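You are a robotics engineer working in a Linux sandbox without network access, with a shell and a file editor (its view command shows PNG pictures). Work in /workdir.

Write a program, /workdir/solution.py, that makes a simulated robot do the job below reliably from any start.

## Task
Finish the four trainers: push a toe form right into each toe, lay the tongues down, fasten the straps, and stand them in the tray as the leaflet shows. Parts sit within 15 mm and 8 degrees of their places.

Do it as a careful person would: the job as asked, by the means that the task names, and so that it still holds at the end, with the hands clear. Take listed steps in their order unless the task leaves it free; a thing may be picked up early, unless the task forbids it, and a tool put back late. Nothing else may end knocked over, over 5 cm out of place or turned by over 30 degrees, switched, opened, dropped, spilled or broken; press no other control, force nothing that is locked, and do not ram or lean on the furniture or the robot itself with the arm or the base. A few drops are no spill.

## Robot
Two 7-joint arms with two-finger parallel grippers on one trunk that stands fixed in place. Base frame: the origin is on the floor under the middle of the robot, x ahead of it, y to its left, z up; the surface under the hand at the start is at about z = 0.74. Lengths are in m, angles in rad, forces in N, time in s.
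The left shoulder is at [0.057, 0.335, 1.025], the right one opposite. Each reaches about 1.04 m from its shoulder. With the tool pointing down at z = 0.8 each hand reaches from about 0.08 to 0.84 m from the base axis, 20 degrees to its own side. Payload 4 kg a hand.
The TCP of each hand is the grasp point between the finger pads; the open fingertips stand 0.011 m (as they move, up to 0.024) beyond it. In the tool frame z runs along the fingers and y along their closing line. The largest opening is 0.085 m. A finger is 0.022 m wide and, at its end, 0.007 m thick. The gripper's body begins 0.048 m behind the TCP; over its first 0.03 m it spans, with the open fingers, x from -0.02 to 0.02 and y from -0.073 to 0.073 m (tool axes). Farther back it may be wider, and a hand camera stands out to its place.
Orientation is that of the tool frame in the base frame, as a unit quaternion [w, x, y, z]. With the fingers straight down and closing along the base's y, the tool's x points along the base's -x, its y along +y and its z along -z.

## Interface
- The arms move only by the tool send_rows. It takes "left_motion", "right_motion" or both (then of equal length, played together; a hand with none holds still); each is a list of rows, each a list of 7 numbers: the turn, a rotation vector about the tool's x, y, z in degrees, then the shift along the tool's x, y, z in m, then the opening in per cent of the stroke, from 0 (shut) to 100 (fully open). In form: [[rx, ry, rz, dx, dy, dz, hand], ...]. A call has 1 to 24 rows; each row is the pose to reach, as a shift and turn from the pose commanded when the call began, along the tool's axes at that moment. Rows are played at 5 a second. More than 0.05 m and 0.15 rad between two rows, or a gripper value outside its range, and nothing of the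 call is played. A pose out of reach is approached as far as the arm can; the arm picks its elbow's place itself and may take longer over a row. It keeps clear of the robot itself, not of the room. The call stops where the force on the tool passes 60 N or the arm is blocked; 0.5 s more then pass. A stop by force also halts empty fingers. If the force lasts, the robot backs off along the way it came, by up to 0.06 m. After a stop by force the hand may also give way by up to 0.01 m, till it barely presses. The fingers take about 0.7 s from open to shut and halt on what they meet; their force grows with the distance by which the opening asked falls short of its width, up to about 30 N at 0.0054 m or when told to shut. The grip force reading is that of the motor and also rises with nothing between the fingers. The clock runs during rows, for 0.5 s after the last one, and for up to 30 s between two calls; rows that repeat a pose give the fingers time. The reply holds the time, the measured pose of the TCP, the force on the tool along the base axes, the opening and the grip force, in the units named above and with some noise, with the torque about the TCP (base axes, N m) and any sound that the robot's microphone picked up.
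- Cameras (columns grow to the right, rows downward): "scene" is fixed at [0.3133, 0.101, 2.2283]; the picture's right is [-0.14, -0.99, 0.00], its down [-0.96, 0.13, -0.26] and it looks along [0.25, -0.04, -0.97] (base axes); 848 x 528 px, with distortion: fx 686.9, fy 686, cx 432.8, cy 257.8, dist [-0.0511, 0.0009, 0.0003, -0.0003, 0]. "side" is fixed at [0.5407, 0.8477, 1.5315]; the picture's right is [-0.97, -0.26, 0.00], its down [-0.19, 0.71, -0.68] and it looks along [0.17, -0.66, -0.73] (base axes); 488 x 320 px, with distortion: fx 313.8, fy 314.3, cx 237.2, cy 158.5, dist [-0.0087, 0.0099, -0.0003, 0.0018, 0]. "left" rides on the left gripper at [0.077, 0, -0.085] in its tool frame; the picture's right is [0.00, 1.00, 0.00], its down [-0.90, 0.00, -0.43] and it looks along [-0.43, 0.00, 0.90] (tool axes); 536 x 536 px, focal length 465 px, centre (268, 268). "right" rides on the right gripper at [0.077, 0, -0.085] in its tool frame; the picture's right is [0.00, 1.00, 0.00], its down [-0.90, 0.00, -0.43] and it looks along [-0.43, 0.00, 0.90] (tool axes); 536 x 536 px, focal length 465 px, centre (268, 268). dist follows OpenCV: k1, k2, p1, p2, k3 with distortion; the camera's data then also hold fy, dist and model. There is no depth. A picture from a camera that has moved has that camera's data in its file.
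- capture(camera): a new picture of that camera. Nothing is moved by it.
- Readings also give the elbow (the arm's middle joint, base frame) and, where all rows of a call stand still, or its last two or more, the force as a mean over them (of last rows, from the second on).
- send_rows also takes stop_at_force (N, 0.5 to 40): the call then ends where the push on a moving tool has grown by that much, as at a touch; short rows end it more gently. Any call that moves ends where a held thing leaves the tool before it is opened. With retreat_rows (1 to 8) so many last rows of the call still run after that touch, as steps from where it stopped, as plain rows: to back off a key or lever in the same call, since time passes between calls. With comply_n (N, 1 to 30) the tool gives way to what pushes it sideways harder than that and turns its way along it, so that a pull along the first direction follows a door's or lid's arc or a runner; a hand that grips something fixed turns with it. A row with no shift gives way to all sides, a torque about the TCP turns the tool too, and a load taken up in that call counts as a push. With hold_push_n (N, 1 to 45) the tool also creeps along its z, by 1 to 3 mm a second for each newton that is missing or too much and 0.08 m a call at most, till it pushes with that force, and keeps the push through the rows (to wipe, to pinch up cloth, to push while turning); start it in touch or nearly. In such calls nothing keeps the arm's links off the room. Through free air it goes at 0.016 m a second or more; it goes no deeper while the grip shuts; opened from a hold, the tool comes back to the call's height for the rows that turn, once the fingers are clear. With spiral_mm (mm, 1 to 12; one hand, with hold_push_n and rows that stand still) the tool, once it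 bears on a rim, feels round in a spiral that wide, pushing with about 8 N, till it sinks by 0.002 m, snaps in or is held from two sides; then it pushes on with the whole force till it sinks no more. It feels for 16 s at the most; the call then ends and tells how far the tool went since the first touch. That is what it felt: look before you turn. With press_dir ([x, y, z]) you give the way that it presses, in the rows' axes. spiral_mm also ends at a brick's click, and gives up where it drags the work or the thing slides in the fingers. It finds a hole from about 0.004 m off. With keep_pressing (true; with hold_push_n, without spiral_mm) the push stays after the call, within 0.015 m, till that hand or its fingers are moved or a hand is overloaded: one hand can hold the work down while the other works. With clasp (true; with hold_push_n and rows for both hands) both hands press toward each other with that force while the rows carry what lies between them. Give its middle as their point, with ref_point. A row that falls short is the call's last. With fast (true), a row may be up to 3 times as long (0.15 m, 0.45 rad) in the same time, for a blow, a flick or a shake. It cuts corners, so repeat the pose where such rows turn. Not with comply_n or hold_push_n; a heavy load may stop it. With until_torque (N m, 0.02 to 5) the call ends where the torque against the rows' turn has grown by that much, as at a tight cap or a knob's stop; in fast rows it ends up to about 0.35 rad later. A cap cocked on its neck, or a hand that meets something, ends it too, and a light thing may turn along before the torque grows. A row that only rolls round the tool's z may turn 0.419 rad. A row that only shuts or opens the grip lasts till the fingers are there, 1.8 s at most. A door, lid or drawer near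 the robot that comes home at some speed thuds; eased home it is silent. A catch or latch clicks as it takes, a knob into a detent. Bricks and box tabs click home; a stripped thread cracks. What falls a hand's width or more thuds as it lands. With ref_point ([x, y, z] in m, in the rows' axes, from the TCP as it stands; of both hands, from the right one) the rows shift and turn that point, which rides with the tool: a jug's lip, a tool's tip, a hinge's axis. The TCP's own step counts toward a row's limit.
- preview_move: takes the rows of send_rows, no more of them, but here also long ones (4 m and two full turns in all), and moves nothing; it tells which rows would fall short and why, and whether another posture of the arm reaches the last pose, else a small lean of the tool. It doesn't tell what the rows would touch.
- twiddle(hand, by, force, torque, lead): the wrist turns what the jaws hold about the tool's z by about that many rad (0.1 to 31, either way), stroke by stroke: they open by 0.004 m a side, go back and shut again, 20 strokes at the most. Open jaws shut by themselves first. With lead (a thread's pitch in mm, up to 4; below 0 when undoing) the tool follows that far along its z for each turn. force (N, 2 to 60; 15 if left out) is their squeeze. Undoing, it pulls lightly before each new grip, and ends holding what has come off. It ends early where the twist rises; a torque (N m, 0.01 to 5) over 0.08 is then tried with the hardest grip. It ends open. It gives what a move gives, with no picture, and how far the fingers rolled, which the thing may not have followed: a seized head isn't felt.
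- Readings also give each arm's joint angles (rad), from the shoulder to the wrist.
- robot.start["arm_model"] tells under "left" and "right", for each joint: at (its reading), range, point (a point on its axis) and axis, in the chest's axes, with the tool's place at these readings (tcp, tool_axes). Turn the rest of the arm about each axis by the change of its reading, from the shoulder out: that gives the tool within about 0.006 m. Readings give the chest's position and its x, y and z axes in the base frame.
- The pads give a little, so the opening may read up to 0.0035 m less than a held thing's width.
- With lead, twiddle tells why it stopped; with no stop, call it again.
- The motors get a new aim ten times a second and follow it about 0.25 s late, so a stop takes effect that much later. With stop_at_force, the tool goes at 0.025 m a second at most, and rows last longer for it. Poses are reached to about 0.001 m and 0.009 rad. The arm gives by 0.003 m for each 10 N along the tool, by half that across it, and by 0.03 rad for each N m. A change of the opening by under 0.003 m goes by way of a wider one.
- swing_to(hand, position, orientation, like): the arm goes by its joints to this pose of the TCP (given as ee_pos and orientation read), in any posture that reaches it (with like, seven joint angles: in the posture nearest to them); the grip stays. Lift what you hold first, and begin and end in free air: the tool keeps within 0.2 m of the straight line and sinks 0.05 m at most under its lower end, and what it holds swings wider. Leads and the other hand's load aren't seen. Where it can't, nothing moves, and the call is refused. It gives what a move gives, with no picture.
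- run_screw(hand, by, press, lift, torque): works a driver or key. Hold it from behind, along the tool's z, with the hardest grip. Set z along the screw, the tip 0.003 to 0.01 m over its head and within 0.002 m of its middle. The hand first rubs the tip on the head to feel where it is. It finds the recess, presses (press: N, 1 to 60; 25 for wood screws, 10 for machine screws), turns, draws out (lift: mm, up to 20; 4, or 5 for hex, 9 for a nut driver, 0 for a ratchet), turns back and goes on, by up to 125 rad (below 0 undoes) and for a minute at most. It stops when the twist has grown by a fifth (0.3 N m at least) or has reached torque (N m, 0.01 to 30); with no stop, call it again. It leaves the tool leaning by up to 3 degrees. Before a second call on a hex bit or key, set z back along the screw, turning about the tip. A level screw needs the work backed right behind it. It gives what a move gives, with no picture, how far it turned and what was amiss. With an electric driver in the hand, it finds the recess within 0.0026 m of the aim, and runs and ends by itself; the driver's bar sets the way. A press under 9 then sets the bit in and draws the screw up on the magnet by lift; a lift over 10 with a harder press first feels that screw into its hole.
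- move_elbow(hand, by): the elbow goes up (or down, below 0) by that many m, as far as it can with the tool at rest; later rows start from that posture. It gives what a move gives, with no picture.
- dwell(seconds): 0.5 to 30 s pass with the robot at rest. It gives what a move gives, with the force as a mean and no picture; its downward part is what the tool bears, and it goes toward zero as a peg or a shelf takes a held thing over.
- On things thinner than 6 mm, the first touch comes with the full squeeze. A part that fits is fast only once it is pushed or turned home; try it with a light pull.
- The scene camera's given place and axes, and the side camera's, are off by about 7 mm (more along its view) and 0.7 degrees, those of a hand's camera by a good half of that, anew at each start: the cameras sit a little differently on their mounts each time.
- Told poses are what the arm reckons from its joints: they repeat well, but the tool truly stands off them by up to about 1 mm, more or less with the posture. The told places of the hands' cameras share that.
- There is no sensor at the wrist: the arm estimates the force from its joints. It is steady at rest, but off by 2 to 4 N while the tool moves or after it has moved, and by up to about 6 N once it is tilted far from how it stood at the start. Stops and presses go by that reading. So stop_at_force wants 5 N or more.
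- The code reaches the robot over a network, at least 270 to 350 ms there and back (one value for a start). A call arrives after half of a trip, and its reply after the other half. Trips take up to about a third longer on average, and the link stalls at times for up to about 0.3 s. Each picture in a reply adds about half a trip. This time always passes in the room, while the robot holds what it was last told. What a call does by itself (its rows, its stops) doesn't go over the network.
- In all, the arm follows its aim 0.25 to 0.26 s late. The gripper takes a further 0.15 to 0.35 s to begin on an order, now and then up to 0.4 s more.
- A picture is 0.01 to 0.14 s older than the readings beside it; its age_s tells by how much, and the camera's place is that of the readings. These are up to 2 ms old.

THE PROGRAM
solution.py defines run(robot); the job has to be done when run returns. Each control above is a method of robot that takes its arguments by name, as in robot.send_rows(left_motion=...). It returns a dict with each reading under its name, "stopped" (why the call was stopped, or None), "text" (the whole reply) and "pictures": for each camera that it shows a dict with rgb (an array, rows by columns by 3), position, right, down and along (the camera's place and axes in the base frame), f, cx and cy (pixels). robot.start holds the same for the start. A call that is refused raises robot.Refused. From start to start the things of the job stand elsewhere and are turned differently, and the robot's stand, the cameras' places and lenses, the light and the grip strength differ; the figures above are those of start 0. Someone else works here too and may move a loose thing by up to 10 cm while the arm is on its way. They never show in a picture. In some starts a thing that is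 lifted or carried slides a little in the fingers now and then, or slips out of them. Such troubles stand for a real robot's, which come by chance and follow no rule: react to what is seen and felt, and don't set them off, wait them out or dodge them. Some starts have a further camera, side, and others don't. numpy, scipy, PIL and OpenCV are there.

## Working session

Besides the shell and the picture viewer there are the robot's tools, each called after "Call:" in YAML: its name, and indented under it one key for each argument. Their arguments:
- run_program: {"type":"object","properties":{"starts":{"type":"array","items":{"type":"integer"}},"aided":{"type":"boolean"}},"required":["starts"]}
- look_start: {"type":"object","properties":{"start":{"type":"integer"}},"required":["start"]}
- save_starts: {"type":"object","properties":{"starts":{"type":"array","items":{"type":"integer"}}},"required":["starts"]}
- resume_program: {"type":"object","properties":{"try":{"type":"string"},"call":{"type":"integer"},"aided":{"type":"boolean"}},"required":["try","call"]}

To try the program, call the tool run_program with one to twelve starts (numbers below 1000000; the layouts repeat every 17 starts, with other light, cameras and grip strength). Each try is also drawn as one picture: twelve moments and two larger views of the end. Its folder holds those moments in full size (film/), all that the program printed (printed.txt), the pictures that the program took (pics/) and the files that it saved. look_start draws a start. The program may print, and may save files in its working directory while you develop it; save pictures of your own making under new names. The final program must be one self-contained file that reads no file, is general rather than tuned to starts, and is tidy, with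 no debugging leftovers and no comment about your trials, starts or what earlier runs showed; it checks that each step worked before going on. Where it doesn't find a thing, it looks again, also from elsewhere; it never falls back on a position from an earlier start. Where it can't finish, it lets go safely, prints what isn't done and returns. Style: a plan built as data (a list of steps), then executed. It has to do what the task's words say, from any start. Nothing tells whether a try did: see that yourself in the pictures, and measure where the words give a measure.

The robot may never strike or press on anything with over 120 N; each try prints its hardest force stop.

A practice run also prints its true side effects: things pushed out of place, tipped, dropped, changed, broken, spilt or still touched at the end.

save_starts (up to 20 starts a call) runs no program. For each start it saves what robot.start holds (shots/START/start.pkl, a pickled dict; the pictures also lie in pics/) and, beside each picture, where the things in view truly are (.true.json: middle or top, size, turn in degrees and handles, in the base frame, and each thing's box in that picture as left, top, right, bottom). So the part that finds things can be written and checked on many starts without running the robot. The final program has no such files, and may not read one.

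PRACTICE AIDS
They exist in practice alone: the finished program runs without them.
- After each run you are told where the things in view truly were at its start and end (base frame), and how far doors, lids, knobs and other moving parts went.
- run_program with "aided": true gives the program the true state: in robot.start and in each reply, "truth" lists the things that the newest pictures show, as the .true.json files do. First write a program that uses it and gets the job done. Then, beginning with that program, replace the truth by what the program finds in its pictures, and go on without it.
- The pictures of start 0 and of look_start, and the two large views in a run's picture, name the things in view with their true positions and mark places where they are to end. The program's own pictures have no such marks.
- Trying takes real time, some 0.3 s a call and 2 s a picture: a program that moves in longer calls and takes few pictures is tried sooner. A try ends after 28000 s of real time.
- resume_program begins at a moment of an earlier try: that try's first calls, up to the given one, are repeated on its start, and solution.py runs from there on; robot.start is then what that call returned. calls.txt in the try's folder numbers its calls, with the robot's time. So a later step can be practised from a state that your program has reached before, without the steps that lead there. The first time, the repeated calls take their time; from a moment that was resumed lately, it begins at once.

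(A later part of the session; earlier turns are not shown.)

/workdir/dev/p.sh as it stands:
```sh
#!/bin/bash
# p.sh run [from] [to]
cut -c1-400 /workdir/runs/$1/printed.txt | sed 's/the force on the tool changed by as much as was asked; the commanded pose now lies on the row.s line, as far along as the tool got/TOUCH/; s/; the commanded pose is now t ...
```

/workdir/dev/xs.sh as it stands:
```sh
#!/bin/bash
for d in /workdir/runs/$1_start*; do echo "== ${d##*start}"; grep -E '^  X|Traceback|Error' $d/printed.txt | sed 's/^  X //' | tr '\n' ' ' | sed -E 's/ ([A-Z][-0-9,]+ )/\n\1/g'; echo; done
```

Call:
run_program:
  starts: [121,124,100,107,111,12,138,155]
  aided: true

```text
start 121: the program ran to its end; ended at 1451 s after 503 calls; force stops 0; side effects: none; picture: runs/030_start121/film.png
truly, at the start (base frame, m): pair tray middle [0.651, 0.089, 0.752], turned -91.0 degrees; blue left trainer middle [0.661, 0.386, 0.793], turned -87.0 degrees; toe form middle [0.848, 0.585, 0.76], turned -87.0 degrees; blue right trainer middle [0.646, 0.547, 0.793], turned -110.0 degrees; toe form middle [0.846, 0.326, 0.76], turned 178.0 degrees; green left trainer middle [0.655, -0.377, 0.793], turned -68.0 degrees; toe form middle [0.85, -0.163, 0.76], turned -3.0 degrees; green right trainer middle [0.637, -0.209, 0.793], turned -97.0 degrees; toe form middle [0.969, -0.263, 0.76], turned -88.0 degrees; green right strap end middle [0.65, -0.133, 0.88], turned to 68.8 degrees (shut 0.0, open 70.0); green right inner collar middle [0.606, -0.177, 0.812], turned to -0.0 degrees (shut 0.0, open 28.0); green right tongue middle [0.661, -0.213, 0.845], turned to 60.0 degrees (shut 0.0, open 75.0); green right outer collar middle [0.599, -0.234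, 0.812], turned to -0.0 degrees (shut 0.0, open 28.0); green right strap middle [0.647, -0.151, 0.824], turned to 86.0 degrees (shut 0.0, open 88.0); blue left strap end middle [0.667, 0.309, 0.88], turned to 68.8 degrees (shut 0.0, open 70.0); green left outer collar middle [0.612, -0.363, 0.812], turned to -0.0 degrees (shut 0.0, open 28.0)
truly, at the end (base frame, m): pair tray middle [0.651, 0.089, 0.752], turned -91.0 degrees; blue left trainer middle [0.661, 0.386, 0.793], turned -87.0 degrees; toe form middle [0.848, 0.585, 0.76], turned -87.0 degrees; blue right trainer middle [0.646, 0.547, 0.793], turned -110.0 degrees; toe form middle [0.846, 0.326, 0.76], turned 178.0 degrees; green left trainer middle [0.655, -0.377, 0.793], turned -68.0 degrees; toe form middle [0.85, -0.163, 0.76], turned -3.0 degrees; green right trainer middle [0.637, -0.209, 0.793], turned -97.0 degrees; toe form middle [0.651, 0.141, 0.765], turned -91.0 degrees; blue left strap end middle [0.667, 0.309, 0.88], turned to 68.8 degrees (shut 0.0, open 70.0); blue left strap middle [0.666, 0.327, 0.824], turned to 86.0 degrees (shut 0.0, open 88.0); blue left inner collar middle [0.627, 0.357, 0.812], turned to -0.0 degrees (shut 0.0, open 28.0); blue left tongue middle [0.684, 0.388, 0.845], turned to 60.0 degrees (shut 0.0, open 75.0); blue left outer collar middle [0.625, 0.414, 0.812], turned to -0.0 degrees (shut 0.0, open 28.0); green right strap end middle [0.65, -0.133, 0.88], turned to 68.8 degrees (shut 0.0, open 70.0); green right strap middle [0.647, -0.151, 0.824], turned to 86.0 degrees (shut 0.0, open 88.0)
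truly, parts that move: green right strap end turns from 0 (shut) to 70 (open) degrees: 68.8 at the start, 68.8 to 68.8 on the way, 68.8 at the end; green right inner collar turns from 0 (shut) to 28 (open) degrees: -0 at the start, -0 to -0 on the way, -0 at the end; green right tongue turns from 0 (shut) to 75 (open) degrees: 60 at the start, 60 to 60 on the way, 60 at the end; green right outer collar turns from 0 (shut) to 28 (open) degrees: -0 at the start, -0 to -0 on the way, -0 at the end; green right strap turns from 0 (shut) to 88 (open) degrees: 86 at the start, 86 to 86 on the way, 86 at the end; blue left strap end turns from 0 (shut) to 70 (open) degrees: 68.8 at the start, 68.8 to 68.8 on the way, 68.8 at the end; green left outer collar turns from 0 (shut) to 28 (open) degrees: -0 at the start, -0 to -0 on the way, -0 at the end; green left tongue turns from 0 (shut) to 75 (open) degrees: 60 at the start, 60 to 60 on the way, 60 at the end
 2, -1]]

start 124: the program ran to its end; ended at 1382 s after 472 calls; force stops 0; side effects: none; picture: runs/030_start124/film.png
truly, at the start (base frame, m): pair tray middle [0.714, 0.081, 0.752], turned -89.0 degrees; blue left trainer middle [0.696, 0.363, 0.793], turned -86.0 degrees; toe form middle [0.977, 0.515, 0.76], turned -78.0 degrees; blue right trainer middle [0.679, 0.488, 0.793], turned -91.0 degrees; toe form middle [0.891, 0.302, 0.76], turned -179.0 degrees; green left trainer middle [0.697, -0.377, 0.793], turned -110.0 degrees; toe form middle [0.879, -0.202, 0.76], turned -4.0 degrees; green right trainer middle [0.689, -0.22, 0.793], turned -96.0 degrees; toe form middle [0.914, -0.356, 0.76], turned 147.0 degrees; blue left strap end middle [0.704, 0.286, 0.88], turned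 to 68.8 degrees (shut 0.0, open 70.0); blue left inner collar middle [0.663, 0.332, 0.812], turned to -0.0 degrees (shut 0.0, open 28.0); blue left strap middle [0.703, 0.304, 0.824], turned to 86.0 degrees (shut 0.0, open 88.0); blue left outer collar middle [0.659, 0.389, 0.812], turned to -0.0 degrees (shut 0.0, open 28.0); blue left tongue middle [0.719, 0.365, 0.845], turned to 60.0 degrees (shut 0.0, open 75.0); green right strap end middle [0.7, -0.144, 0.88], turned to 68.8 degrees (shut 0.0, open 70.0); blue right outer collar middle [0.644, 0.459, 0.812], turned to -0.0 degrees (shut 0.0, open 28.0)
truly, at the end (base frame, m): pair tray middle [0.714, 0.081, 0.752], turned -89.0 degrees; blue left trainer middle [0.696, 0.363, 0.793], turned -86.0 degrees; toe form middle [0.714, 0.133, 0.765], turned -89.0 degrees; blue right trainer middle [0.679, 0.488, 0.793], turned -91.0 degrees; toe form middle [0.891, 0.302, 0.76], turned -179.0 degrees; green left trainer middle [0.697, -0.377, 0.793], turned -110.0 degrees; toe form middle [0.879, -0.202, 0.76], turned -4.0 degrees; green right trainer middle [0.689, -0.22, 0.793], turned -96.0 degrees; toe form middle [0.914, -0.356, 0.76], turned 147.0 degrees; blue left strap end middle [0.704, 0.286, 0.88], turned to 68.8 degrees (shut 0.0, open 70.0); blue left strap middle [0.703, 0.304, 0.824], turned to 86.0 degrees (shut 0.0, open 88.0); blue left inner collar middle [0.663, 0.332, 0.812], turned to -0.0 degrees (shut 0.0, open 28.0); blue left tongue middle [0.719, 0.365, 0.845], turned to 60.0 degrees (shut 0.0, open 75.0); blue left outer collar middle [0.659, 0.389, 0.812], turned to -0.0 degrees (shut 0.0, open 28.0); green right strap end middle [0.7, -0.144, 0.88], turned to 68.8 degrees (shut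 0.0, open 70.0); green right strap middle [0.698, -0.162, 0.824], turned to 86.0 degrees (shut 0.0, open 88.0)
truly, parts that move: blue left strap end turns from 0 (shut) to 70 (open) degrees: 68.8 at the start, 68.8 to 68.8 on the way, 68.8 at the end; blue left inner collar turns from 0 (shut) to 28 (open) degrees: -0 at the start, -0 to -0 on the way, -0 at the end; blue left strap turns from 0 (shut) to 88 (open) degrees: 86 at the start, 86 to 86 on the way, 86 at the end; blue left outer collar turns from 0 (shut) to 28 (open) degrees: -0 at the start, -0 to -0 on the way, -0 at the end; blue left tongue turns from 0 (shut) to 75 (open) degrees: 60 at the start, 60 to 60 on the way, 60 at the end; green right strap end turns from 0 (shut) to 70 (open) degrees: 68.8 at the start, 68.8 to 68.8 on the way, 68.8 at the end; blue right outer collar turns from 0 (shut) to 28 (open) degrees: -0 at the start, -0 to -0 on the way, -0 at the end; green left strap end turns from 0 (shut) to 70 (open) degrees: 68.8 at the start, 68.8 to 68.8 on the way, 68.8 at the end
8.1 f12]

start 100: the program ran to its end; ended at 1407 s after 558 calls; force stops 0; side effects: none; picture: runs/030_start100/film.png
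truly, at the start (base frame, m): pair tray middle [0.635, 0.075, 0.752], turned 87.0 degrees; blue left trainer middle [0.652, 0.367, 0.793], turned -84.0 degrees; toe form middle [0.965, 0.516, 0.76], turned 110.0 degrees; blue right trainer middle [0.641, 0.495, 0.793], turned -92.0 degrees; toe form middle [0.915, 0.379, 0.76], turned 84.0 degrees; green left trainer middle [0.638, -0.4, 0.793], turned -90.0 degrees; toe form middle [0.901, -0.209, 0.76], turned -125.0 degrees; green right trainer middle [0.652, -0.216, 0.793], turned -96.0 degrees; toe form middle [0.903, -0.379, 0.76], turned -138.0 degrees; green right strap end middle [0.662, -0.139, 0.88], turned to 68.8 degrees (shut 0.0, open 70.0); green right inner collar middle [0.62, -0.185, 0.812], turned to -0.0 degrees (shut 0.0, open 28.0); green right strap middle [0.66, -0.157, 0.824], turned to 86.0 degrees (shut 0.0, open 88.0); blue right strap end middle [0.646, 0.572, 0.88], turned to 68.8 degrees (shut 0.0, open 70.0); green right outer collar middle [0.615, -0.241, 0.812], turned to -0.0 degrees (shut 0.0, open 28.0); green right tongue middle [0.675, -0.219, 0.845], turned to 60.0 degrees (shut 0.0, open 75.0); blue right inner collar middle [0.607, 0.524, 0.812], turned to -0.0 degrees (shut 0.0, open 28.0)
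truly, at the end (base frame, m): pair tray middle [0.635, 0.075, 0.752], turned 87.0 degrees; blue left trainer middle [0.652, 0.367, 0.793], turned -84.0 degrees; toe form middle [0.965, 0.516, 0.76], turned 110.0 degrees; blue right trainer middle [0.641, 0.495, 0.793], turned -92.0 degrees; toe form middle [0.632, 0.025, 0.765], turned -94.0 degrees; green left trainer middle [0.638, -0.4, 0.793], turned -90.0 degrees; toe form middle [0.918, -0.271, 0.76], turned -89.0 degrees; green right trainer middle [0.652, -0.216, 0.793], turned -96.0 degrees; toe form middle [0.903, -0.379, 0.76], turned -138.0 degrees; green right strap end middle [0.662, -0.139, 0.88], turned to 68.8 degrees (shut 0.0, open 70.0); green right strap middle [0.66, -0.157, 0.824], turned to 86.0 degrees (shut 0.0, open 88.0); green right inner collar middle [0.62, -0.185, 0.812], turned to -0.0 degrees (shut 0.0, open 28.0); green right tongue middle [0.675, -0.219, 0.845], turned to 60.0 degrees (shut 0.0, open 75.0); green right outer collar middle [0.615, -0.241, 0.812], turned to -0.0 degrees (shut 0.0, open 28.0); blue left strap end middle [0.663, 0.29, 0.88], turned to 68.8 degrees (shut 0.0, open 70.0); trainer leaflet middle [0.922, -0.018, 0.873], turned -74.0 degrees
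truly, parts that move: green right strap end turns from 0 (shut) to 70 (open) degrees: 68.8 at the start, 68.8 to 68.8 on the way, 68.8 at the end; green right inner collar turns from 0 (shut) to 28 (open) degrees: -0 at the start, -0 to -0 on the way, -0 at the end; green right strap turns from 0 (shut) to 88 (open) degrees: 86 at the start, 86 to 86 on the way, 86 at the end; blue right strap end turns from 0 (shut) to 70 (open) degrees: 68.8 at the start, 68.8 to 68.8 on the way, 68.8 at the end; green right outer collar turns from 0 (shut) to 28 (open) degrees: -0 at the start, -0 to -0 on the way, -0 at the end; green right tongue turns from 0 (shut) to 75 (open) degrees: 60 at the start, 60 to 60 on the way, 60 at the end; blue right inner collar turns from 0 (shut) to 28 (open) degrees: -0 at the start, -0 to -0 on the way, -0 at the end; green left outer collar turns from 0 (shut) to 28 (open) degrees: -0 at the start, -0 to -0 on the way, -0 at the end
8.0 f10]

start 107: the program ran to its end; ended at 85 s after 31 calls; force stops 0; side effects: none; picture: runs/030_start107/film.png
truly, at the start (base frame, m): pair tray middle [0.714, 0.081, 0.752], turned -89.0 degrees; blue left trainer middle [0.696, 0.362, 0.793], turned -86.0 degrees; toe form middle [0.977, 0.515, 0.76], turned -78.0 degrees; blue right trainer middle [0.679, 0.487, 0.793], turned -91.0 degrees; toe form middle [0.892, 0.302, 0.76], turned -179.0 degrees; green left trainer middle [0.697, -0.377, 0.793], turned -111.0 degrees; toe form middle [0.879, -0.202, 0.76], turned -4.0 degrees; green right trainer middle [0.688, -0.221, 0.793], turned -96.0 degrees; toe form middle [0.914, -0.356, 0.76], turned 147.0 degrees; green right strap end middle [0.7, -0.144, 0.88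], turned to 68.8 degrees (shut 0.0, open 70.0); green right outer collar middle [0.651, -0.246, 0.812], turned to -0.0 degrees (shut 0.0, open 28.0); green right inner collar middle [0.657, -0.189, 0.812], turned to -0.0 degrees (shut 0.0, open 28.0); green right tongue middle [0.712, -0.224, 0.845], turned to 60.0 degrees (shut 0.0, open 75.0); green right strap middle [0.698, -0.162, 0.824], turned to 86.0 degrees (shut 0.0, open 88.0); green left outer collar middle [0.675, -0.338, 0.812], turned to -0.0 degrees (shut 0.0, open 28.0); green left inner collar middle [0.655, -0.391, 0.812], turned to -0.0 degrees (shut 0.0, open 28.0)
truly, at the end (base frame, m): pair tray middle [0.714, 0.081, 0.752], turned -89.0 degrees; blue left trainer middle [0.696, 0.362, 0.793], turned -86.0 degrees; toe form middle [0.875, 0.155, 0.77], turned -36.0 degrees; blue right trainer middle [0.679, 0.487, 0.793], turned -91.0 degrees; toe form middle [0.892, 0.302, 0.76], turned -179.0 degrees; green left trainer middle [0.697, -0.377, 0.793], turned -111.0 degrees; toe form middle [0.879, -0.202, 0.76], turned -4.0 degrees; green right trainer middle [0.688, -0.221, 0.793], turned -96.0 degrees; toe form middle [0.914, -0.356, 0.76], turned 147.0 degrees; green left strap end middle [0.673, -0.451, 0.88], turned to 68.8 degrees (shut 0.0, open 70.0); blue left strap end middle [0.704, 0.286, 0.88], turned to 68.8 degrees (shut 0.0, open 70.0); blue left inner collar middle [0.663, 0.332, 0.812], turned to -0.0 degrees (shut 0.0, open 28.0); green left inner collar middle [0.655, -0.391, 0.812], turned to -0.0 degrees (shut 0.0, open 28.0); green right outer collar middle [0.651, -0.246, 0.812], turned to -0.0 degrees (shut 0.0, open 28.0); blue left outer collar middle [0.659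, 0.389, 0.812], turned to -0.0 degrees (shut 0.0, open 28.0); green left outer collar middle [0.675, -0.338, 0.812], turned to -0.0 degrees (shut 0.0, open 28.0)
truly, parts that move: green right strap end turns from 0 (shut) to 70 (open) degrees: 68.8 at the start, 68.8 to 68.8 on the way, 68.8 at the end; green right outer collar turns from 0 (shut) to 28 (open) degrees: -0 at the start, -0 to -0 on the way, -0 at the end; green right inner collar turns from 0 (shut) to 28 (open) degrees: -0 at the start, -0 to -0 on the way, -0 at the end; green right tongue turns from 0 (shut) to 75 (open) degrees: 60 at the start, 60 to 60 on the way, 60 at the end; green right strap turns from 0 (shut) to 88 (open) degrees: 86 at the start, 86 to 86 on the way, 86 at the end; green left outer collar turns from 0 (shut) to 28 (open) degrees: -0 at the start, -0 to -0 on the way, -0 at the end; green left inner collar turns from 0 (shut) to 28 (open) degrees: -0 at the start, -0 to -0 on the way, -0 at the end; green left strap end turns from 0 (shut) to 70 (open) degrees: 68.8 at the start, 68.8 to 68.8 on the way, 68.8 at the end

no form

start 111: the program ran to its end; ended at 194 s after 67 calls; force stops 0; side effects: none; picture: runs/030_start111/film.png
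truly, at the start (base frame, m): pair tray middle [0.641, 0.069, 0.752], turned -90.0 degrees; blue left trainer middle [0.656, 0.365, 0.793], turned -93.0 degrees; toe form middle [0.895, 0.553, 0.76], turned 80.0 degrees; blue right trainer middle [0.644, 0.607, 0.793], turned -24.0 degrees; toe form middle [0.843, 0.325, 0.76], turned 177.0 degrees; green left trainer middle [0.654, -0.352, 0.793], turned -103.0 degrees; toe form middle [0.848, -0.147, 0.76], turned 4.0 degrees; green right trainer middle [0.65, -0.212, 0.793], turned -86.0 degrees; toe form middle [0.84, -0.377, 0.76], turned -3.0 degrees; blue left strap end middle [0.655, 0.288, 0.88], turned to 68.8 degrees (shut 0.0, open 70.0); blue left strap middle [0.656, 0.305, 0.824], turned to 86.0 degrees (shut 0.0, open 88.0); blue left inner collar middle [0.62, 0.339, 0.812], turned to -0.0 degrees (shut 0.0, open 28.0); blue left tongue middle [0.68, 0.364, 0.845], turned to 60.0 degrees (shut 0.0, open 75.0); green right strap end middle [0.648, -0.135, 0.88], turned to 68.8 degrees (shut 0.0, open 70.0); blue left outer collar middle [0.623, 0.396, 0.812], turned to -0.0 degrees (shut 0.0, open 28.0); green right inner collar middle [0.613, -0.187, 0.812], turned to -0.0 degrees (shut 0.0, open 28.0)
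truly, at the end (base frame, m): pair tray middle [0.641, 0.069, 0.752], turned -90.0 degrees; blue left trainer middle [0.656, 0.365, 0.793], turned -93.0 degrees; toe form middle [0.642, 0.121, 0.765], turned -90.0 degrees; blue right trainer middle [0.644, 0.607, 0.793], turned -24.0 degrees; toe form middle [0.843, 0.325, 0.76], turned 177.0 degrees; green left trainer middle [0.654, -0.352, 0.793], turned -103.0 degrees; toe form middle [0.848, -0.147, 0.76], turned 4.0 degrees; green right trainer middle [0.65, -0.212, 0.793], turned -86.0 degrees; toe form middle [0.84, -0.377, 0.76], turned -3.0 degrees; blue left strap end middle [0.655, 0.288, 0.88], turned to 68.8 degrees (shut 0.0, open 70.0); blue left strap middle [0.656, 0.305, 0.824], turned to 86.0 degrees (shut 0.0, open 88.0); blue left inner collar middle [0.62, 0.339, 0.812], turned to -0.0 degrees (shut 0.0, open 28.0); blue left tongue middle [0.68, 0.364, 0.845], turned to 60.0 degrees (shut 0.0, open 75.0); green right strap end middle [0.648, -0.135, 0.88], turned to 68.8 degrees (shut 0.0, open 70.0); green right strap middle [0.649, -0.153, 0.824], turned to 86.0 degrees (shut 0.0, open 88.0); blue left outer collar middle [0.623, 0.396, 0.812], turned to -0.0 degrees (shut 0.0, open 28.0)
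truly, parts that move: blue left strap end turns from 0 (shut) to 70 (open) degrees: 68.8 at the start, 68.8 to 68.8 on the way, 68.8 at the end; blue left strap turns from 0 (shut) to 88 (open) degrees: 86 at the start, 86 to 86 on the way, 86 at the end; blue left inner collar turns from 0 (shut) to 28 (open) degrees: -0 at the start, -0 to -0 on the way, -0 at the end; blue left tongue turns from 0 (shut) to 75 (open) degrees: 60 at the start, 60 to 60 on the way, 60 at the end; green right strap end turns from 0 (shut) to 70 (open) degrees: 68.8 at the start, 68.8 to 68.8 on the way, 68.8 at the end; blue left outer collar turns from 0 (shut) to 28 (open) degrees: -0 at the start, -0 to -0 on the way, -0 at the end; green right inner collar turns from 0 (shut) to 28 (open) degrees: -0 at the start, -0 to -0 on the way, -0 at the end; green left strap end turns from 0 (shut) to 70 (open) degrees: 68.8 at the start, 68.8 to 68.8 on the way, 68.8 at the end
9.3 f11]

start 12: the program ran to its end; ended at 1446 s after 510 calls; force stops 0; side effects: none; picture: runs/030_start12/film.png
truly, at the start (base frame, m): pair tray middle [0.648, 0.081, 0.752], turned -86.0 degrees; blue left trainer middle [0.633, 0.384, 0.793], turned -89.0 degrees; toe form middle [0.895, 0.481, 0.76], turned 95.0 degrees; blue right trainer middle [0.655, 0.543, 0.793], turned -81.0 degrees; toe form middle [0.843, 0.291, 0.76], turned 179.0 degrees; green left trainer middle [0.665, -0.417, 0.793], turned -62.0 degrees; toe form middle [0.877, -0.185, 0.76], turned -175.0 degrees; green right trainer middle [0.661, -0.245, 0.793], turned -91.0 degrees; toe form middle [0.851, -0.359, 0.76], turned 174.0 degrees; green right strap end middle [0.666, -0.168, 0.88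], turned to 68.8 degrees (shut 0.0, open 70.0); blue left strap end middle [0.638, 0.307, 0.88], turned to 68.8 degrees (shut 0.0, open 70.0); green right inner collar middle [0.627, -0.217, 0.812], turned to -0.0 degrees (shut 0.0, open 28.0); green right strap middle [0.665, -0.186, 0.824], turned to 86.0 degrees (shut 0.0, open 88.0); blue left inner collar middle [0.599, 0.356, 0.812], turned to -0.0 degrees (shut 0.0, open 28.0); green right tongue middle [0.685, -0.247, 0.845], turned to 60.0 degrees (shut 0.0, open 75.0); green right outer collar middle [0.626, -0.274, 0.812], turned to -0.0 degrees (shut 0.0, open 28.0)
truly, at the end (base frame, m): pair tray middle [0.648, 0.081, 0.752], turned -86.0 degrees; blue left trainer middle [0.633, 0.384, 0.793], turned -89.0 degrees; toe form middle [0.645, 0.132, 0.765], turned -86.0 degrees; blue right trainer middle [0.655, 0.543, 0.793], turned -81.0 degrees; toe form middle [0.843, 0.291, 0.76], turned 179.0 degrees; green left trainer middle [0.665, -0.417, 0.793], turned -62.0 degrees; toe form middle [0.877, -0.185, 0.76], turned -175.0 degrees; green right trainer middle [0.661, -0.245, 0.793], turned -91.0 degrees; toe form middle [0.851, -0.359, 0.76], turned 174.0 degrees; blue left strap end middle [0.638, 0.307, 0.88], turned to 68.8 degrees (shut 0.0, open 70.0); blue left strap middle [0.637, 0.325, 0.824], turned to 86.0 degrees (shut 0.0, open 88.0); blue left inner collar middle [0.599, 0.356, 0.812], turned to -0.0 degrees (shut 0.0, open 28.0); blue left tongue middle [0.656, 0.386, 0.845], turned to 60.0 degrees (shut 0.0, open 75.0); blue left outer collar middle [0.597, 0.413, 0.812], turned to -0.0 degrees (shut 0.0, open 28.0); green right strap end middle [0.666, -0.168, 0.88], turned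 to 68.8 degrees (shut 0.0, open 70.0); green right strap middle [0.665, -0.186, 0.824], turned to 86.0 degrees (shut 0.0, open 88.0)
truly, parts that move: green right strap end turns from 0 (shut) to 70 (open) degrees: 68.8 at the start, 68.8 to 68.8 on the way, 68.8 at the end; blue left strap end turns from 0 (shut) to 70 (open) degrees: 68.8 at the start, 68.8 to 68.8 on the way, 68.8 at the end; green right inner collar turns from 0 (shut) to 28 (open) degrees: -0 at the start, -0 to -0 on the way, -0 at the end; green right strap turns from 0 (shut) to 88 (open) degrees: 86 at the start, 86 to 86 on the way, 86 at the end; blue left inner collar turns from 0 (shut) to 28 (open) degrees: -0 at the start, -0 to -0 on the way, -0 at the end; green right tongue turns from 0 (shut) to 75 (open) degrees: 60 at the start, 60 to 60 on the way, 60 at the end; green right outer collar turns from 0 (shut) to 28 (open) degrees: -0 at the start, -0 to -0 on the way, -0 at the end; blue left strap turns from 0 (shut) to 88 (open) degrees: 86 at the start, 86 to 86 on the way, 86 at the end
8.3 f11]

start 138: the program ran to its end; ended at 195 s after 66 calls; force stops 0; side effects: none; picture: runs/030_start138/film.png
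truly, at the start (base frame, m): pair tray middle [0.651, 0.089, 0.752], turned -91.0 degrees; blue left trainer middle [0.661, 0.386, 0.793], turned -87.0 degrees; toe form middle [0.848, 0.585, 0.76], turned -87.0 degrees; blue right trainer middle [0.646, 0.547, 0.793], turned -110.0 degrees; toe form middle [0.846, 0.326, 0.76], turned 178.0 degrees; green left trainer middle [0.655, -0.377, 0.793], turned -68.0 degrees; toe form middle [0.85, -0.163, 0.76], turned -3.0 degrees; green right trainer middle [0.637, -0.209, 0.793], turned -97.0 degrees; toe form middle [0.969, -0.263, 0.76], turned -88.0 degrees; blue left strap end middle [0.667, 0.309, 0.88], turned to 68.8 degrees (shut 0.0, open 70.0); blue left inner collar middle [0.627, 0.357, 0.812], turned to -0.0 degrees (shut 0.0, open 28.0); blue left strap middle [0.666, 0.327, 0.824], turned to 86.0 degrees (shut 0.0, open 88.0); blue left tongue middle [0.684, 0.388, 0.845], turned to 60.0 degrees (shut 0.0, open 75.0); blue left outer collar middle [0.625, 0.414, 0.812], turned to -0.0 degrees (shut 0.0, open 28.0); green right strap end middle [0.65, -0.133, 0.88], turned to 68.8 degrees (shut 0.0, open 70.0); green right inner collar middle [0.606, -0.177, 0.812], turned to -0.0 degrees (shut 0.0, open 28.0)
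truly, at the end (base frame, m): pair tray middle [0.651, 0.089, 0.752], turned -91.0 degrees; blue left trainer middle [0.661, 0.386, 0.793], turned -87.0 degrees; toe form middle [0.848, 0.585, 0.76], turned -87.0 degrees; blue right trainer middle [0.646, 0.547, 0.793], turned -110.0 degrees; toe form middle [0.846, 0.326, 0.76], turned 178.0 degrees; green left trainer middle [0.655, -0.377, 0.793], turned -68.0 degrees; toe form middle [0.85, -0.163, 0.76], turned -3.0 degrees; green right trainer middle [0.637, -0.209, 0.793], turned -97.0 degrees; toe form middle [0.652, 0.141, 0.765], turned -91.0 degrees; blue left strap end middle [0.667, 0.309, 0.88], turned to 68.8 degrees (shut 0.0, open 70.0); blue left strap middle [0.666, 0.327, 0.824], turned to 86.0 degrees (shut 0.0, open 88.0); blue left inner collar middle [0.627, 0.357, 0.812], turned to -0.0 degrees (shut 0.0, open 28.0); blue left tongue middle [0.684, 0.388, 0.845], turned to 60.0 degrees (shut 0.0, open 75.0); blue left outer collar middle [0.625, 0.414, 0.812], turned to -0.0 degrees (shut 0.0, open 28.0); green right strap end middle [0.65, -0.133, 0.88], turned to 68.8 degrees (shut 0.0, open 70.0); green right strap middle [0.647, -0.151, 0.824], turned to 86.0 degrees (shut 0.0, open 88.0)
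truly, parts that move: blue left strap end turns from 0 (shut) to 70 (open) degrees: 68.8 at the start, 68.8 to 68.8 on the way, 68.8 at the end; blue left inner collar turns from 0 (shut) to 28 (open) degrees: -0 at the start, -0 to -0 on the way, -0 at the end; blue left strap turns from 0 (shut) to 88 (open) degrees: 86 at the start, 86 to 86 on the way, 86 at the end; blue left tongue turns from 0 (shut) to 75 (open) degrees: 60 at the start, 60 to 60 on the way, 60 at the end; blue left outer collar turns from 0 (shut) to 28 (open) degrees: -0 at the start, -0 to -0 on the way, -0 at the end; green right strap end turns from 0 (shut) to 70 (open) degrees: 68.8 at the start, 68.8 to 68.8 on the way, 68.8 at the end; green right inner collar turns from 0 (shut) to 28 (open) degrees: -0 at the start, -0 to -0 on the way, -0 at the end; green right strap turns from 0 (shut) to 88 (open) degrees: 86 at the start, 86 to 86 on the way, 86 at the end
48.8 f8]

start 155: the program ran to its end; ended at 194 s after 66 calls; force stops 0; side effects: none; picture: runs/030_start155/film.png
truly, at the start (base frame, m): pair tray middle [0.651, 0.089, 0.752], turned -91.0 degrees; blue left trainer middle [0.661, 0.386, 0.793], turned -87.0 degrees; toe form middle [0.848, 0.585, 0.76], turned -87.0 degrees; blue right trainer middle [0.646, 0.547, 0.793], turned -110.0 degrees; toe form middle [0.846, 0.326, 0.76], turned 178.0 degrees; green left trainer middle [0.655, -0.377, 0.793], turned -68.0 degrees; toe form middle [0.85, -0.163, 0.76], turned -3.0 degrees; green right trainer middle [0.637, -0.209, 0.793], turned -97.0 degrees; toe form middle [0.969, -0.263, 0.76], turned -88.0 degrees; green right strap end middle [0.65, -0.133, 0.88], turned to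 68.8 degrees (shut 0.0, open 70.0); blue left strap end middle [0.667, 0.309, 0.88], turned to 68.8 degrees (shut 0.0, open 70.0); green right inner collar middle [0.606, -0.177, 0.812], turned to -0.0 degrees (shut 0.0, open 28.0); green right strap middle [0.647, -0.151, 0.824], turned to 86.0 degrees (shut 0.0, open 88.0); blue left inner collar middle [0.627, 0.357, 0.812], turned to -0.0 degrees (shut 0.0, open 28.0); blue left strap middle [0.666, 0.327, 0.824], turned to 86.0 degrees (shut 0.0, open 88.0); green right outer collar middle [0.599, -0.234, 0.812], turned to -0.0 degrees (shut 0.0, open 28.0)
truly, at the end (base frame, m): pair tray middle [0.651, 0.089, 0.752], turned -91.0 degrees; blue left trainer middle [0.661, 0.386, 0.793], turned -87.0 degrees; toe form middle [0.848, 0.585, 0.76], turned -87.0 degrees; blue right trainer middle [0.646, 0.547, 0.793], turned -110.0 degrees; toe form middle [0.846, 0.326, 0.76], turned 178.0 degrees; green left trainer middle [0.655, -0.377, 0.793], turned -68.0 degrees; toe form middle [0.85, -0.163, 0.76], turned -3.0 degrees; green right trainer middle [0.637, -0.209, 0.793], turned -97.0 degrees; toe form middle [0.652, 0.141, 0.765], turned -91.0 degrees; blue left strap end middle [0.667, 0.309, 0.88], turned to 68.8 degrees (shut 0.0, open 70.0); blue left strap middle [0.666, 0.327, 0.824], turned to 86.0 degrees (shut 0.0, open 88.0); blue left inner collar middle [0.627, 0.357, 0.812], turned to -0.0 degrees (shut 0.0, open 28.0); blue left tongue middle [0.684, 0.388, 0.845], turned to 60.0 degrees (shut 0.0, open 75.0); blue left outer collar middle [0.625, 0.414, 0.812], turned to -0.0 degrees (shut 0.0, open 28.0); green right strap end middle [0.65, -0.133, 0.88], turned to 68.8 degrees (shut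 0.0, open 70.0); green right strap middle [0.647, -0.151, 0.824], turned to 86.0 degrees (shut 0.0, open 88.0)
truly, parts that move: green right strap end turns from 0 (shut) to 70 (open) degrees: 68.8 at the start, 68.8 to 68.8 on the way, 68.8 at the end; blue left strap end turns from 0 (shut) to 70 (open) degrees: 68.8 at the start, 68.8 to 68.8 on the way, 68.8 at the end; green right inner collar turns from 0 (shut) to 28 (open) degrees: -0 at the start, -0 to -0 on the way, -0 at the end; green right strap turns from 0 (shut) to 88 (open) degrees: 86 at the start, 86 to 86 on the way, 86 at the end; blue left inner collar turns from 0 (shut) to 28 (open) degrees: -0 at the start, -0 to -0 on the way, -0 at the end; blue left strap turns from 0 (shut) to 88 (open) degrees: 86 at the start, 86 to 86 on the way, 86 at the end; green right outer collar turns from 0 (shut) to 28 (open) degrees: -0 at the start, -0 to -0 on the way, -0 at the end; green right tongue turns from 0 (shut) to 75 (open) degrees: 60 at the start, 60 to 60 on the way, 60 at the end
8.6 f17]
```

```bash
cd /workdir; for s in 121 124 100 12 107 111 138 155; do echo == $s; grep 'GRIP\|setback\|Error' runs/030_start$s/printed.txt | sed 's/, /,/g; s/GRIP //' | cut -c1-330; done
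```

```text
== 121
(-7,50,15,45) 105 s 2 lost  [g49.2 f13 LOST@38] [g49.2 f14 LOST@14] [g49.5 f18] [g49.5 f14]
(0,50,17.5,45) 113 s 1 lost  [g47.9 f6 LOST@10] [g47.5 f6] [g47.2 f6] [g47.2 f7]
(0,50,17,43) 113 s 3 lost  [g47.5 f17 slide[3,0,-2,0,-2] LOST@23] [g47.9 f17 LOST@21] [g47.5 f18 slide[4,0,-2,1,-2] LOST@7] [g47.5 f18] [g47.5 f17]
(0,40,16,45) 114 s 0 lost  [g47.9 f10] [g47.9 f8] [g47.9 f9]
(2,0,16,45) 113 s 1 lost  [g48.5 f10 slide[0,-1,-1,0,-2]] [g47.9 f11 slide[0,0,-2,3,-1]] [g47.9 f11 LOST@2] [g47.9 f10]
(2,20,16,45) 116 s 1 lost  [g47.9 f6 LOST@26] [g47.5 f6] [g47.5 f7]
(0,60,16,45) 114 s 2 lost  [g47.9 f8 LOST@14] [g48.5 f11] [g48.5 f10] [g48.8 f11 LOST@3] [g48.5 f10]
(0,50,15,47.5) 114 s 0 lost  [g48.8 f4] [g48.5 f3] [g48.5 f3]
(8,50,16,45) 114 s 0 lost  [g47.5 f7] [g47.5 f9 slide[1,0,-1,2,-1]] [g47.9 f8 slide[1,0,-1,2,-1]]
== 124
(-7,50,15,45) 104 s 1 lost  [g48.4 f16] [g48.1 f13 LOST@7] [g48.8 f21 slide[1,0,-1,2,-2]] [g48.4 f18]
(0,50,17.5,45) 116 s 0 lost  [g47.5 f12 slide[4,0,-1,0,-2]] [g47.5 f10] [g47.5 f9]
(0,50,17,43) 112 s 0 lost  [g47.5 f25] [g47.5 f28] [g47.2 f25]
(0,40,16,45) 112 s 0 lost  [g48.1 f13] [g48.1 f13] [g48.1 f13 slide[0,1,-1,1,-2]]
(2,0,16,45) 113 s 1 lost  [g47.5 f13 LOST@16] [g48.4 f17] [g48.1 f13] [g48.4 f17]
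(2,20,16,45) 113 s 0 lost  [g48.1 f16 slide[0,1,-1,2,-1]] [g48.4 f13] [g48.1 f16]
(0,60,16,45) 116 s 0 lost  [g48.1 f16] [g48.4 f16] [g48.4 f16]
(0,50,15,47.5) 113 s 0 lost  [g49.1 f6] [g48.8 f3] [g48.8 f4]
(8,50,16,45) 112 s 0 lost  [g48.1 f13 slide[1,0,-2,2,-2]] [g48.1 f16] [g48.1 f12]
== 100
setback the left hand was stopped on its way
(-7,50,15,45) 102 s 1 lost  [g52.5 f24 slide[-1,2,-5,0,-5]] [g48.8 f13 slide[-1,-1,-2,0,-3] LOST@26] [g48.5 f10]
(0,50,17.5,45) 115 s 3 lost  [g46.7 f7] [g47.3 f8 LOST@33] [g46.5 f6 LOST@5] [g46.7 f7 LOST@1] [g47.3 f7 slide[2,0,-1,0,-1]]
(0,50,17,43) 113 s 0 lost  [g48.0 f16] [g47.5 f15 slide[3,1,-2,0,-2]] [g47.5 f15]
(0,40,16,45) 115 s 1 lost  [g48.0 f7 LOST@13] [g48.5 f7] [g48.0 f8] [g48.5 f8]
(2,0,16,45) 112 s 0 lost  [g48.0 f8] [g48.5 f12] [g48.0 f11]
(2,20,16,45) 114 s 1 lost  [g47.5 f7 slide[1,1,-1,2,0]] [g47.5 f10 LOST@2] [g47.5 f8] [g47.5 f9 slide[0,0,-1,2,0]]
(0,60,16,45) 110 s 1 lost  [g48.0 f9] [g48.0 f8 LOST@20] [g48.5 f10]
(0,50,15,47.5) 113 s 0 lost  [g48.8 f3] [g48.5 f4] [g48.5 f1]
(8,50,16,45) 113 s 1 lost  [g48.0 f8] [g47.3 f6] [g47.5 f9 LOST@7] [g48.0 f10]
== 12
(-7,50,15,45) 103 s 4 lost  [g49.3 f14 LOST@7] [g49.3 f13 LOST@4] [g49.3 f13 LOST@25] [g49.3 f13 LOST@39] [g49.3 f14 slide[0,0,-1,0,-2]]
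(0,50,17.5,45) 113 s 0 lost  [g47.6 f5] [g47.6 f6] [g47.6 f8]
(0,50,17,43) 114 s 1 lost  [g47.9 f16] [g47.6 f17 LOST@9] [g47.9 f17] [g47.6 f16]
(0,40,16,45) 113 s 1 lost  [g48.3 f9 LOST@25] [g48.3 f9] [g48.3 f10]
(2,0,16,45) 112 s 1 lost  [g47.9 f9] [g47.9 f8 LOST@10] [g47.9 f12] [g47.9 f8]
(2,20,16,45) 115 s 1 lost  [g47.9 f7 slide[0,0,-2,2,-1]] [g47.9 f9] [g47.9 f9 LOST@2] [g47.6 f6]
(0,60,16,45) 115 s 3 lost  [g47.9 f10 LOST@6] [g48.3 f9 LOST@36] [g48.3 f10] [g48.3 f8 LOST@8] [g48.3 f9]
(0,50,15,47.5) 113 s 0 lost  [g49.0 f3] [g49.0 f5] [g49.0 f2]
(8,50,16,45) 113 s 1 lost  [g47.9 f10 slide[2,-1,-2,2,-1]] [g47.9 f8 slide[1,-1,-2,2,-1] LOST@16] [g48.3 f8] [g48.3 f11]
== 107
setback the left hand was stopped on its way
setback the left hand was stopped on its way
== 111
(-7,50,15,45) 104 s 0 lost  [g49.3 f11] [g49.3 f14] [g49.3 f11]
== 138
(-7,50,15,45) 105 s 0 lost  [g48.8 f9] [g48.8 f9] [g48.8 f8]
== 155
(-7,50,15,45) 105 s 0 lost  [g49.3 f16] [g49.3 f17] [g48.6 f17]
```

```bash
cd /workdir && cp dev/x1.py dev/x1_030.py
dev/p.sh 028_start120 | tail -62 | head -40 | cut -c1-170; echo; dev/p.sh 028_start127 | tail -52 | head -24 | cut -c1-170; echo;  dev/p.sh 028_start126 | tail -48 | cut -c1-170
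```

```text
  #614 saw green right (0.719,-0.189,3) err(1.1,1.2,0.1) T/S [-0.0, -0.0] form [51.  0. 43.] t1 y-1 = 1.0 0.0 1 1
  #617 saw tray (0.702,0.094,0) err(0.7,0.4,0.5)
#617 t1396 move_shoe green right [right cost 0.5 at [ 0.686 -0.191  0.864] yaw 3 tilt 5 roll 0]
  #631 saw green right (0.703,-0.059,-0) err(0.5,1.9,-0.3) z0.745 tilt0 T/S [-0.0, -0.0] form [51.  1. 48.] t1 y-1 = 1.0 0.0 1 1
  #634 saw blue right (0.697,0.555,41) err(0.2,0.6,-0.3) T/S [-0.0, -0.0] form [51.  1. 43.] t1 y0 = 0.0 1.0 1 1
  #637 saw tray (0.701,0.096,0) err(-0.3,2.3,0.5)
#637 t1444 move_shoe blue right [left cost 1.4 at [0.672 0.533 0.864] yaw 41 tilt 5 roll 0]
  #652 saw blue right (0.701,0.150,0) err(0.9,0.6,-0.5) z0.745 tilt0 T/S [-0.0, -0.0] form [51.  0. 48.] t1 y-1 = 0.0 1.0 1 1
  #654 saw blue left (0.736,0.371,0) err(0.8,-0.1,0.1) T/S [-0.0, -0.0] form [51. -2. 43.] t1 y0 = 0.0 -2.0 1 1
  #656 saw tray (0.702,0.094,0) err(0.7,0.0,0.4)
#656 t1492 move_shoe blue left [left cost 1.9 at [0.701 0.372 0.864] yaw -0 tilt 15 roll 0]
  #669 saw blue left (0.701,0.249,1) err(0.0,-0.2,0.6) z0.745 tilt0 T/S [-0.0, -0.0] form [51. -1. 48.] t1 y1 = 0.0 -2.0 1 1
  #671 saw blue right (0.700,0.149,0) err(0.4,0.2,-0.7) z0.745 tilt0 T/S [-0.0, -0.0] form [51.  0. 48.] t1 y-1 = 0.0 1.0 1 1
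  #673 saw blue right (0.701,0.149,1) err(0.9,0.4,-0.4) z0.745 tilt0 T/S [-0.0, -0.0] form [51.  0. 48.] t1 y-1 = 0.0 1.0 1 1
  #675 saw blue right (0.701,0.149,1) err(0.9,0.4,-0.4) z0.745 tilt0 T/S [-0.0, -0.0] form [51.  0. 48.] t1 y-1 = 0.0 1.0 1 1
  #677 saw tray (0.701,0.094,0) err(0.2,0.4,0.3)
#677 t1530 move_shoe blue right [left cost 1.9 at [0.667 0.149 0.869] yaw 1 tilt 15 roll 0]
  #690 saw blue right (0.701,0.148,-0) err(1.3,1.0,-0.1) z0.745 tilt0 T/S [-0.0, -0.0] form [51.  1. 48.] t1 y-1 = 0.0 1.0 1 1
  #692 saw tray (0.701,0.095,0) err(0.2,0.6,0.3)
#692 t1559 move_shoe blue right [left cost 1.5 at [0.666 0.148 0.869] yaw -0 tilt 15 roll 0]
  #705 saw blue right (0.701,0.148,0) err(0.5,0.2,0.1) z0.745 tilt0 T/S [-0.0, -0.0] form [51.  1. 48.] t1 y0 = 0.0 1.0 1 1
  #707 saw tray (0.702,0.095,0) err(0.7,0.6,0.3)
#707 t1588 move_shoe blue right [left cost 2.0 at [0.667 0.149 0.869] yaw 0 tilt 15 roll 0]
  #720 saw blue right (0.701,0.148,0) err(0.2,-0.4,0.2) z0.745 tilt0 T/S [-0.0, -0.0] form [50.  1. 48.] t1 y0 = 0.0 1.0 1 1
  #722 saw tray (0.701,0.094,0) err(0.2,-0.3,0.2)
#722 t1617 move_shoe blue right [left cost 1.8 at [0.667 0.148 0.869] yaw 0 tilt 15 roll 0]
  #735 saw blue right (0.701,0.147,0) err(0.7,0.6,0.0) z0.745 tilt0 T/S [-0.0, -0.0] form [51.  2. 48.] t1 y0 = 0.0 1.0 1 1
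  #737 saw tray (0.701,0.095,0) err(0.1,0.6,0.3)
#737 t1646 move_shoe blue right [left cost 1.6 at [0.666 0.148 0.869] yaw 0 tilt 15 roll 0]
  #750 saw blue right (0.702,0.148,1) err(0.8,0.8,-0.4) z0.745 tilt0 T/S [-0.0, -0.0] form [50.  1. 48.] t1 y-1 = 0.0 1.0 1 1
  #754 saw tray (0.701,0.094,0) err(0.0,0.3,0.3)
#754 t1676 move_shoe blue right [left cost 1.5 at [0.667 0.148 0.869] yaw 1 tilt 15 roll 0]
  #767 saw blue right (0.701,0.147,0) err(0.9,0.2,-0.7) z0.745 tilt0 T/S [-0.0, -0.0] form [51.  1. 48.] t1 y-1 = 0.0 1.0 1 1
  #769 saw tray (0.702,0.094,0) err(0.5,-0.2,0.3)
#769 t1705 move_shoe blue right [left cost 1.6 at [0.667 0.148 0.869] yaw 0 tilt 15 roll 0]
  #782 saw blue right (0.700,0.147,0) err(0.4,0.0,-0.7) z0.745 tilt0 T/S [-0.0, -0.0] form [50.  0. 48.] t1 y-1 = 0.0 1.0 1 1
  #784 saw tray (0.701,0.094,0) err(0.4,-0.1,0.4)
#784 t1734 move_shoe blue right [left cost 1.4 at [0.667 0.147 0.869] yaw 0 tilt 10 roll 0]
  #797 saw blue right (0.702,0.147,0) err(0.5,0.6,0.1) z0.745 tilt0 T/S [-0.0, -0.0] form [50.  2. 48.] t1 y0 = 0.0 1.0 1 1
  #799 saw tray (0.701,0.094,0) err(0.4,0.4,0.2)

  #643 saw tray (0.718,0.081,-1) err(0.6,1.1,0.6)
#643 t1496 move_shoe green right [right cost 1.2 at [ 0.658 -0.197  0.864] yaw -4 tilt 10 roll 0]
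  #657 saw green right (0.714,-0.074,-2) err(-0.3,0.3,0.3) z0.745 tilt0 T/S [-0.0, -0.0] form [51.  1. 48.] t1 y0 = 2.0 0.0 1 1
  #660 saw blue right (0.660,0.535,40) err(0.3,0.4,-0.3) T/S [-0.0, -0.0] form [50.  1. 43.] t1 y-2 = 1.0 3.0 1 1
  #663 saw tray (0.716,0.080,-2) err(-1.4,0.4,0.5)
#663 t1541 move_shoe blue right [left cost 2.6 at [0.636 0.516 0.864] yaw 40 tilt 5 roll 0]
  #678 saw blue right (0.721,0.236,179) err(0.7,0.9,0.3) z0.745 tilt0 T/S [-0.0, -0.0] form [50.  2. 48.] t1 y-2 = 1.0 3.0 1 1
  #680 saw tray (0.718,0.081,-2) err(0.6,1.3,0.5)
#680 t1593 move_shoe blue right [left cost 2.9 at [0.752 0.237 0.869] yaw -1 tilt 0 roll 0]
  #694 saw blue right (0.720,0.135,-2) err(0.4,1.0,-0.6) z0.745 tilt0 T/S [-0.0, -0.0] form [50.  2. 48.] t1 y-2 = 1.0 3.0 1 1
  #696 saw tray (0.717,0.081,-1) err(0.1,1.4,0.7)
#696 t1639 move_shoe blue right [left cost 1.0 at [0.688 0.137 0.869] yaw -1 tilt 10 roll 0]
   #704 row 8 (left hand): TOUCH [0.2, -0.6, 0.3]
  #709 saw blue right (0.718,0.135,-2) err(1.0,1.6,0.5) z0.745 tilt0 T/S [-0.0, -0.0] form [50.  3. 48.] t1 y-1 = 1.0 3.0 1 1
  #711 saw tray (0.718,0.082,-2) err(0.6,1.6,0.4)
#711 t1668 move_shoe blue right [left cost 0.9 at [0.685 0.136 0.869] yaw -2 tilt 10 roll 0]
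  #724 saw blue right (0.719,0.136,-2) err(0.8,1.5,0.1) z0.745 tilt0 T/S [-0.0, -0.0] form [51.  3. 48.] t1 y-2 = 1.0 3.0 1 1
  #726 saw tray (0.717,0.081,-1) err(0.1,0.9,0.6)
#726 t1697 move_shoe blue right [left cost 1.0 at [0.686 0.138 0.869] yaw -2 tilt 10 roll 0]
  #739 saw blue right (0.719,0.135,-1) err(1.4,1.6,-0.4) z0.745 tilt0 T/S [-0.0, -0.0] form [50.  3. 48.] t1 y-2 = 1.0 3.0 1 1
  #741 saw tray (0.717,0.082,-1) err(0.1,1.6,0.6)
#741 t1725 move_shoe blue right [left cost 0.9 at [0.685 0.136 0.869] yaw -1 tilt 10 roll 0]
  #754 saw blue right (0.719,0.136,-1) err(1.2,1.6,0.0) z0.745 tilt0 T/S [-0.0, -0.0] form [50.  3. 48.] t1 y-2 = 1.0 3.0 1 1
  #756 saw tray (0.717,0.082,-1) err(0.1,1.6,0.6)

#491 t1212 move_shoe green left [left cost 1.6 at [0.73  0.132 0.869] yaw 2 tilt 0 roll 0]
   #499 row 8 (left hand): TOUCH [0.8, -0.8, -1.1]
  #504 saw green left (0.699,0.133,-178) err(-0.6,1.9,0.2) z0.745 tilt0 T/S [-0.0, -0.0] form [51. -2. 48.] t1 y0 = 0.0 -1.0 1 1
  #506 saw tray (0.700,0.079,-178) err(-1.6,2.4,0.0)
#506 t1244 move_shoe green left [left cost 2.5 at [0.729 0.135 0.869] yaw 2 tilt 10 roll -0]
  #519 saw green left (0.699,0.132,-177) err(-0.4,1.1,0.9) z0.745 tilt0 T/S [-0.0, -0.0] form [51. -1. 48.] t1 y1 = 0.0 -1.0 1 1
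  #521 saw blue left (0.724,0.371,4) err(-1.2,0.6,-0.0) T/S [-0.0, -0.0] form [51. -1. 43.] t1 y0 = 1.0 0.0 1 1
  #523 saw tray (0.701,0.079,-178) err(-1.1,2.3,-0.0)
#523 t1278 move_shoe blue left [left cost 1.4 at [0.691 0.368 0.864] yaw 4 tilt 5 roll 0]
  #537 saw blue left (0.707,-0.077,2) err(0.6,1.5,-0.0) z0.745 tilt0 T/S [-0.0, -0.0] form [51. -2. 48.] t1 y0 = 1.0 0.0 1 1
  #539 saw tray (0.701,0.080,-178) err(-1.1,3.3,-0.0)
#539 t1317 move_shoe blue left [right cost 1.4 at [ 0.676 -0.078  0.869] yaw 2 tilt 5 roll 0]
  #554 saw blue left (0.709,-0.075,-179) err(2.7,-0.7,-0.4) z0.745 tilt0 T/S [-0.0, -0.0] form [51. -1. 48.] t1 y0 = 1.0 0.0 1 1
  #557 saw blue right (0.705,0.490,-1) err(-0.8,0.8,0.0) T/S [-0.0, -0.0] form [51.  1. 43.] t1 y0 = 1.0 0.0 1 1
  #560 saw tray (0.705,0.077,-178) err(3.0,0.1,-0.4)
#560 t1376 move_shoe blue right [left cost 4.1 at [0.675 0.49  0.864] yaw -1 tilt 10 roll 0]
  #575 saw blue right (0.707,0.025,-178) err(-0.4,1.1,-0.2) z0.745 tilt0 T/S [-0.0, -0.0] form [51.  0. 48.] t1 y0 = 1.0 0.0 1 1
#575 t1426 search tray
tongue of the blue right down: the tray is nowhere to be seen
#608 t1487 recover
  #611 saw blue right (0.707,0.025,-178) err(-0.4,0.6,-0.4) z0.745 tilt0 T/S [-0.0, -0.0] form [51.  0. 48.] t1 y0 = 1.0 0.0 1 1
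#611 t1494 search tray
strap of the blue right fastened: the tray is nowhere to be seen
#644 t1556 recover
  #647 saw blue right (0.706,0.025,-178) err(-0.8,0.8,-0.1) z0.745 tilt0 T/S [-0.0, -0.0] form [51.  0. 48.] t1 y0 = 1.0 0.0 1 1
#647 t1562 search tray
blue right in its bay: the tray is nowhere to be seen
#680 t1624 recover
  #683 saw blue right (0.706,0.025,-178) err(-0.8,0.6,0.0) z0.745 tilt0 T/S [-0.0, -0.0] form [51.  0. 48.] t1 y0 = 1.0 0.0 1 1
#683 t1631 search tray
tongue of the blue left down: the tray is nowhere to be seen
#716 t1693 recover
  #718 saw blue left (0.708,-0.075,-179) err(2.1,-1.2,0.2) z0.745 tilt0 T/S [-0.0, -0.0] form [51. -1. 48.] t1 y0 = 1.0 0.0 1 1
  #720 saw blue left (0.708,-0.075,-179) err(2.1,-0.8,-0.1) z0.745 tilt0 T/S [-0.0, -0.0] form [51. -1. 48.] t1 y0 = 1.0 0.0 1 1
  #722 saw blue left (0.708,-0.075,-179) err(1.6,-0.8,-0.1) z0.745 tilt0 T/S [-0.0, -0.0] form [51. -1. 48.] t1 y0 = 1.0 0.0 1 1
  #725 saw green right (0.704,0.233,-178) err(-0.7,0.7,-0.2) z0.745 tilt0 T/S [-0.0, -0.0] form [51.  1. 48.] t1 y0 = 2.0 0.0 1 1
  #727 saw green right (0.704,0.233,-179) err(-0.7,0.7,-0.6) z0.745 tilt0 T/S [-0.0, -0.0] form [51.  1. 48.] t1 y0 = 2.0 0.0 1 1
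  #729 saw green right (0.703,0.233,-178) err(-1.7,0.6,-0.2) z0.745 tilt0 T/S [-0.0, -0.0] form [51.  1. 48.] t1 y0 = 2.0 0.0 1 1
  #731 saw green left (0.698,0.133,-177) err(-0.6,1.5,1.0) z0.745 tilt0 T/S [-0.0, -0.0] form [51. -1. 48.] t1 y1 = 0.0 -1.0 1 1
#731 t1715 search tray
strap of the green left fastened: the tray is nowhere to be seen
#764 t1780 recover
  #767 saw green left (0.698,0.133,-177) err(-0.6,1.7,0.9) z0.745 tilt0 T/S [-0.0, -0.0] form [51. -1. 48.] t1 y1 = 0.0 -1.0 1 1
#767 t1787 search tray
green left in its bay: the tray is nowhere to be seen
#800 t1850 recover
  #803 saw green left (0.698,0.132,-177) err(-0.6,1.5,0.8) z0.745 tilt0 T/S [-0.0, -0.0] form [51. -1. 48.] t1 y1 = 0.0 -1.0 1 1
END 804 calls 1861.6 s; cpu 107
```

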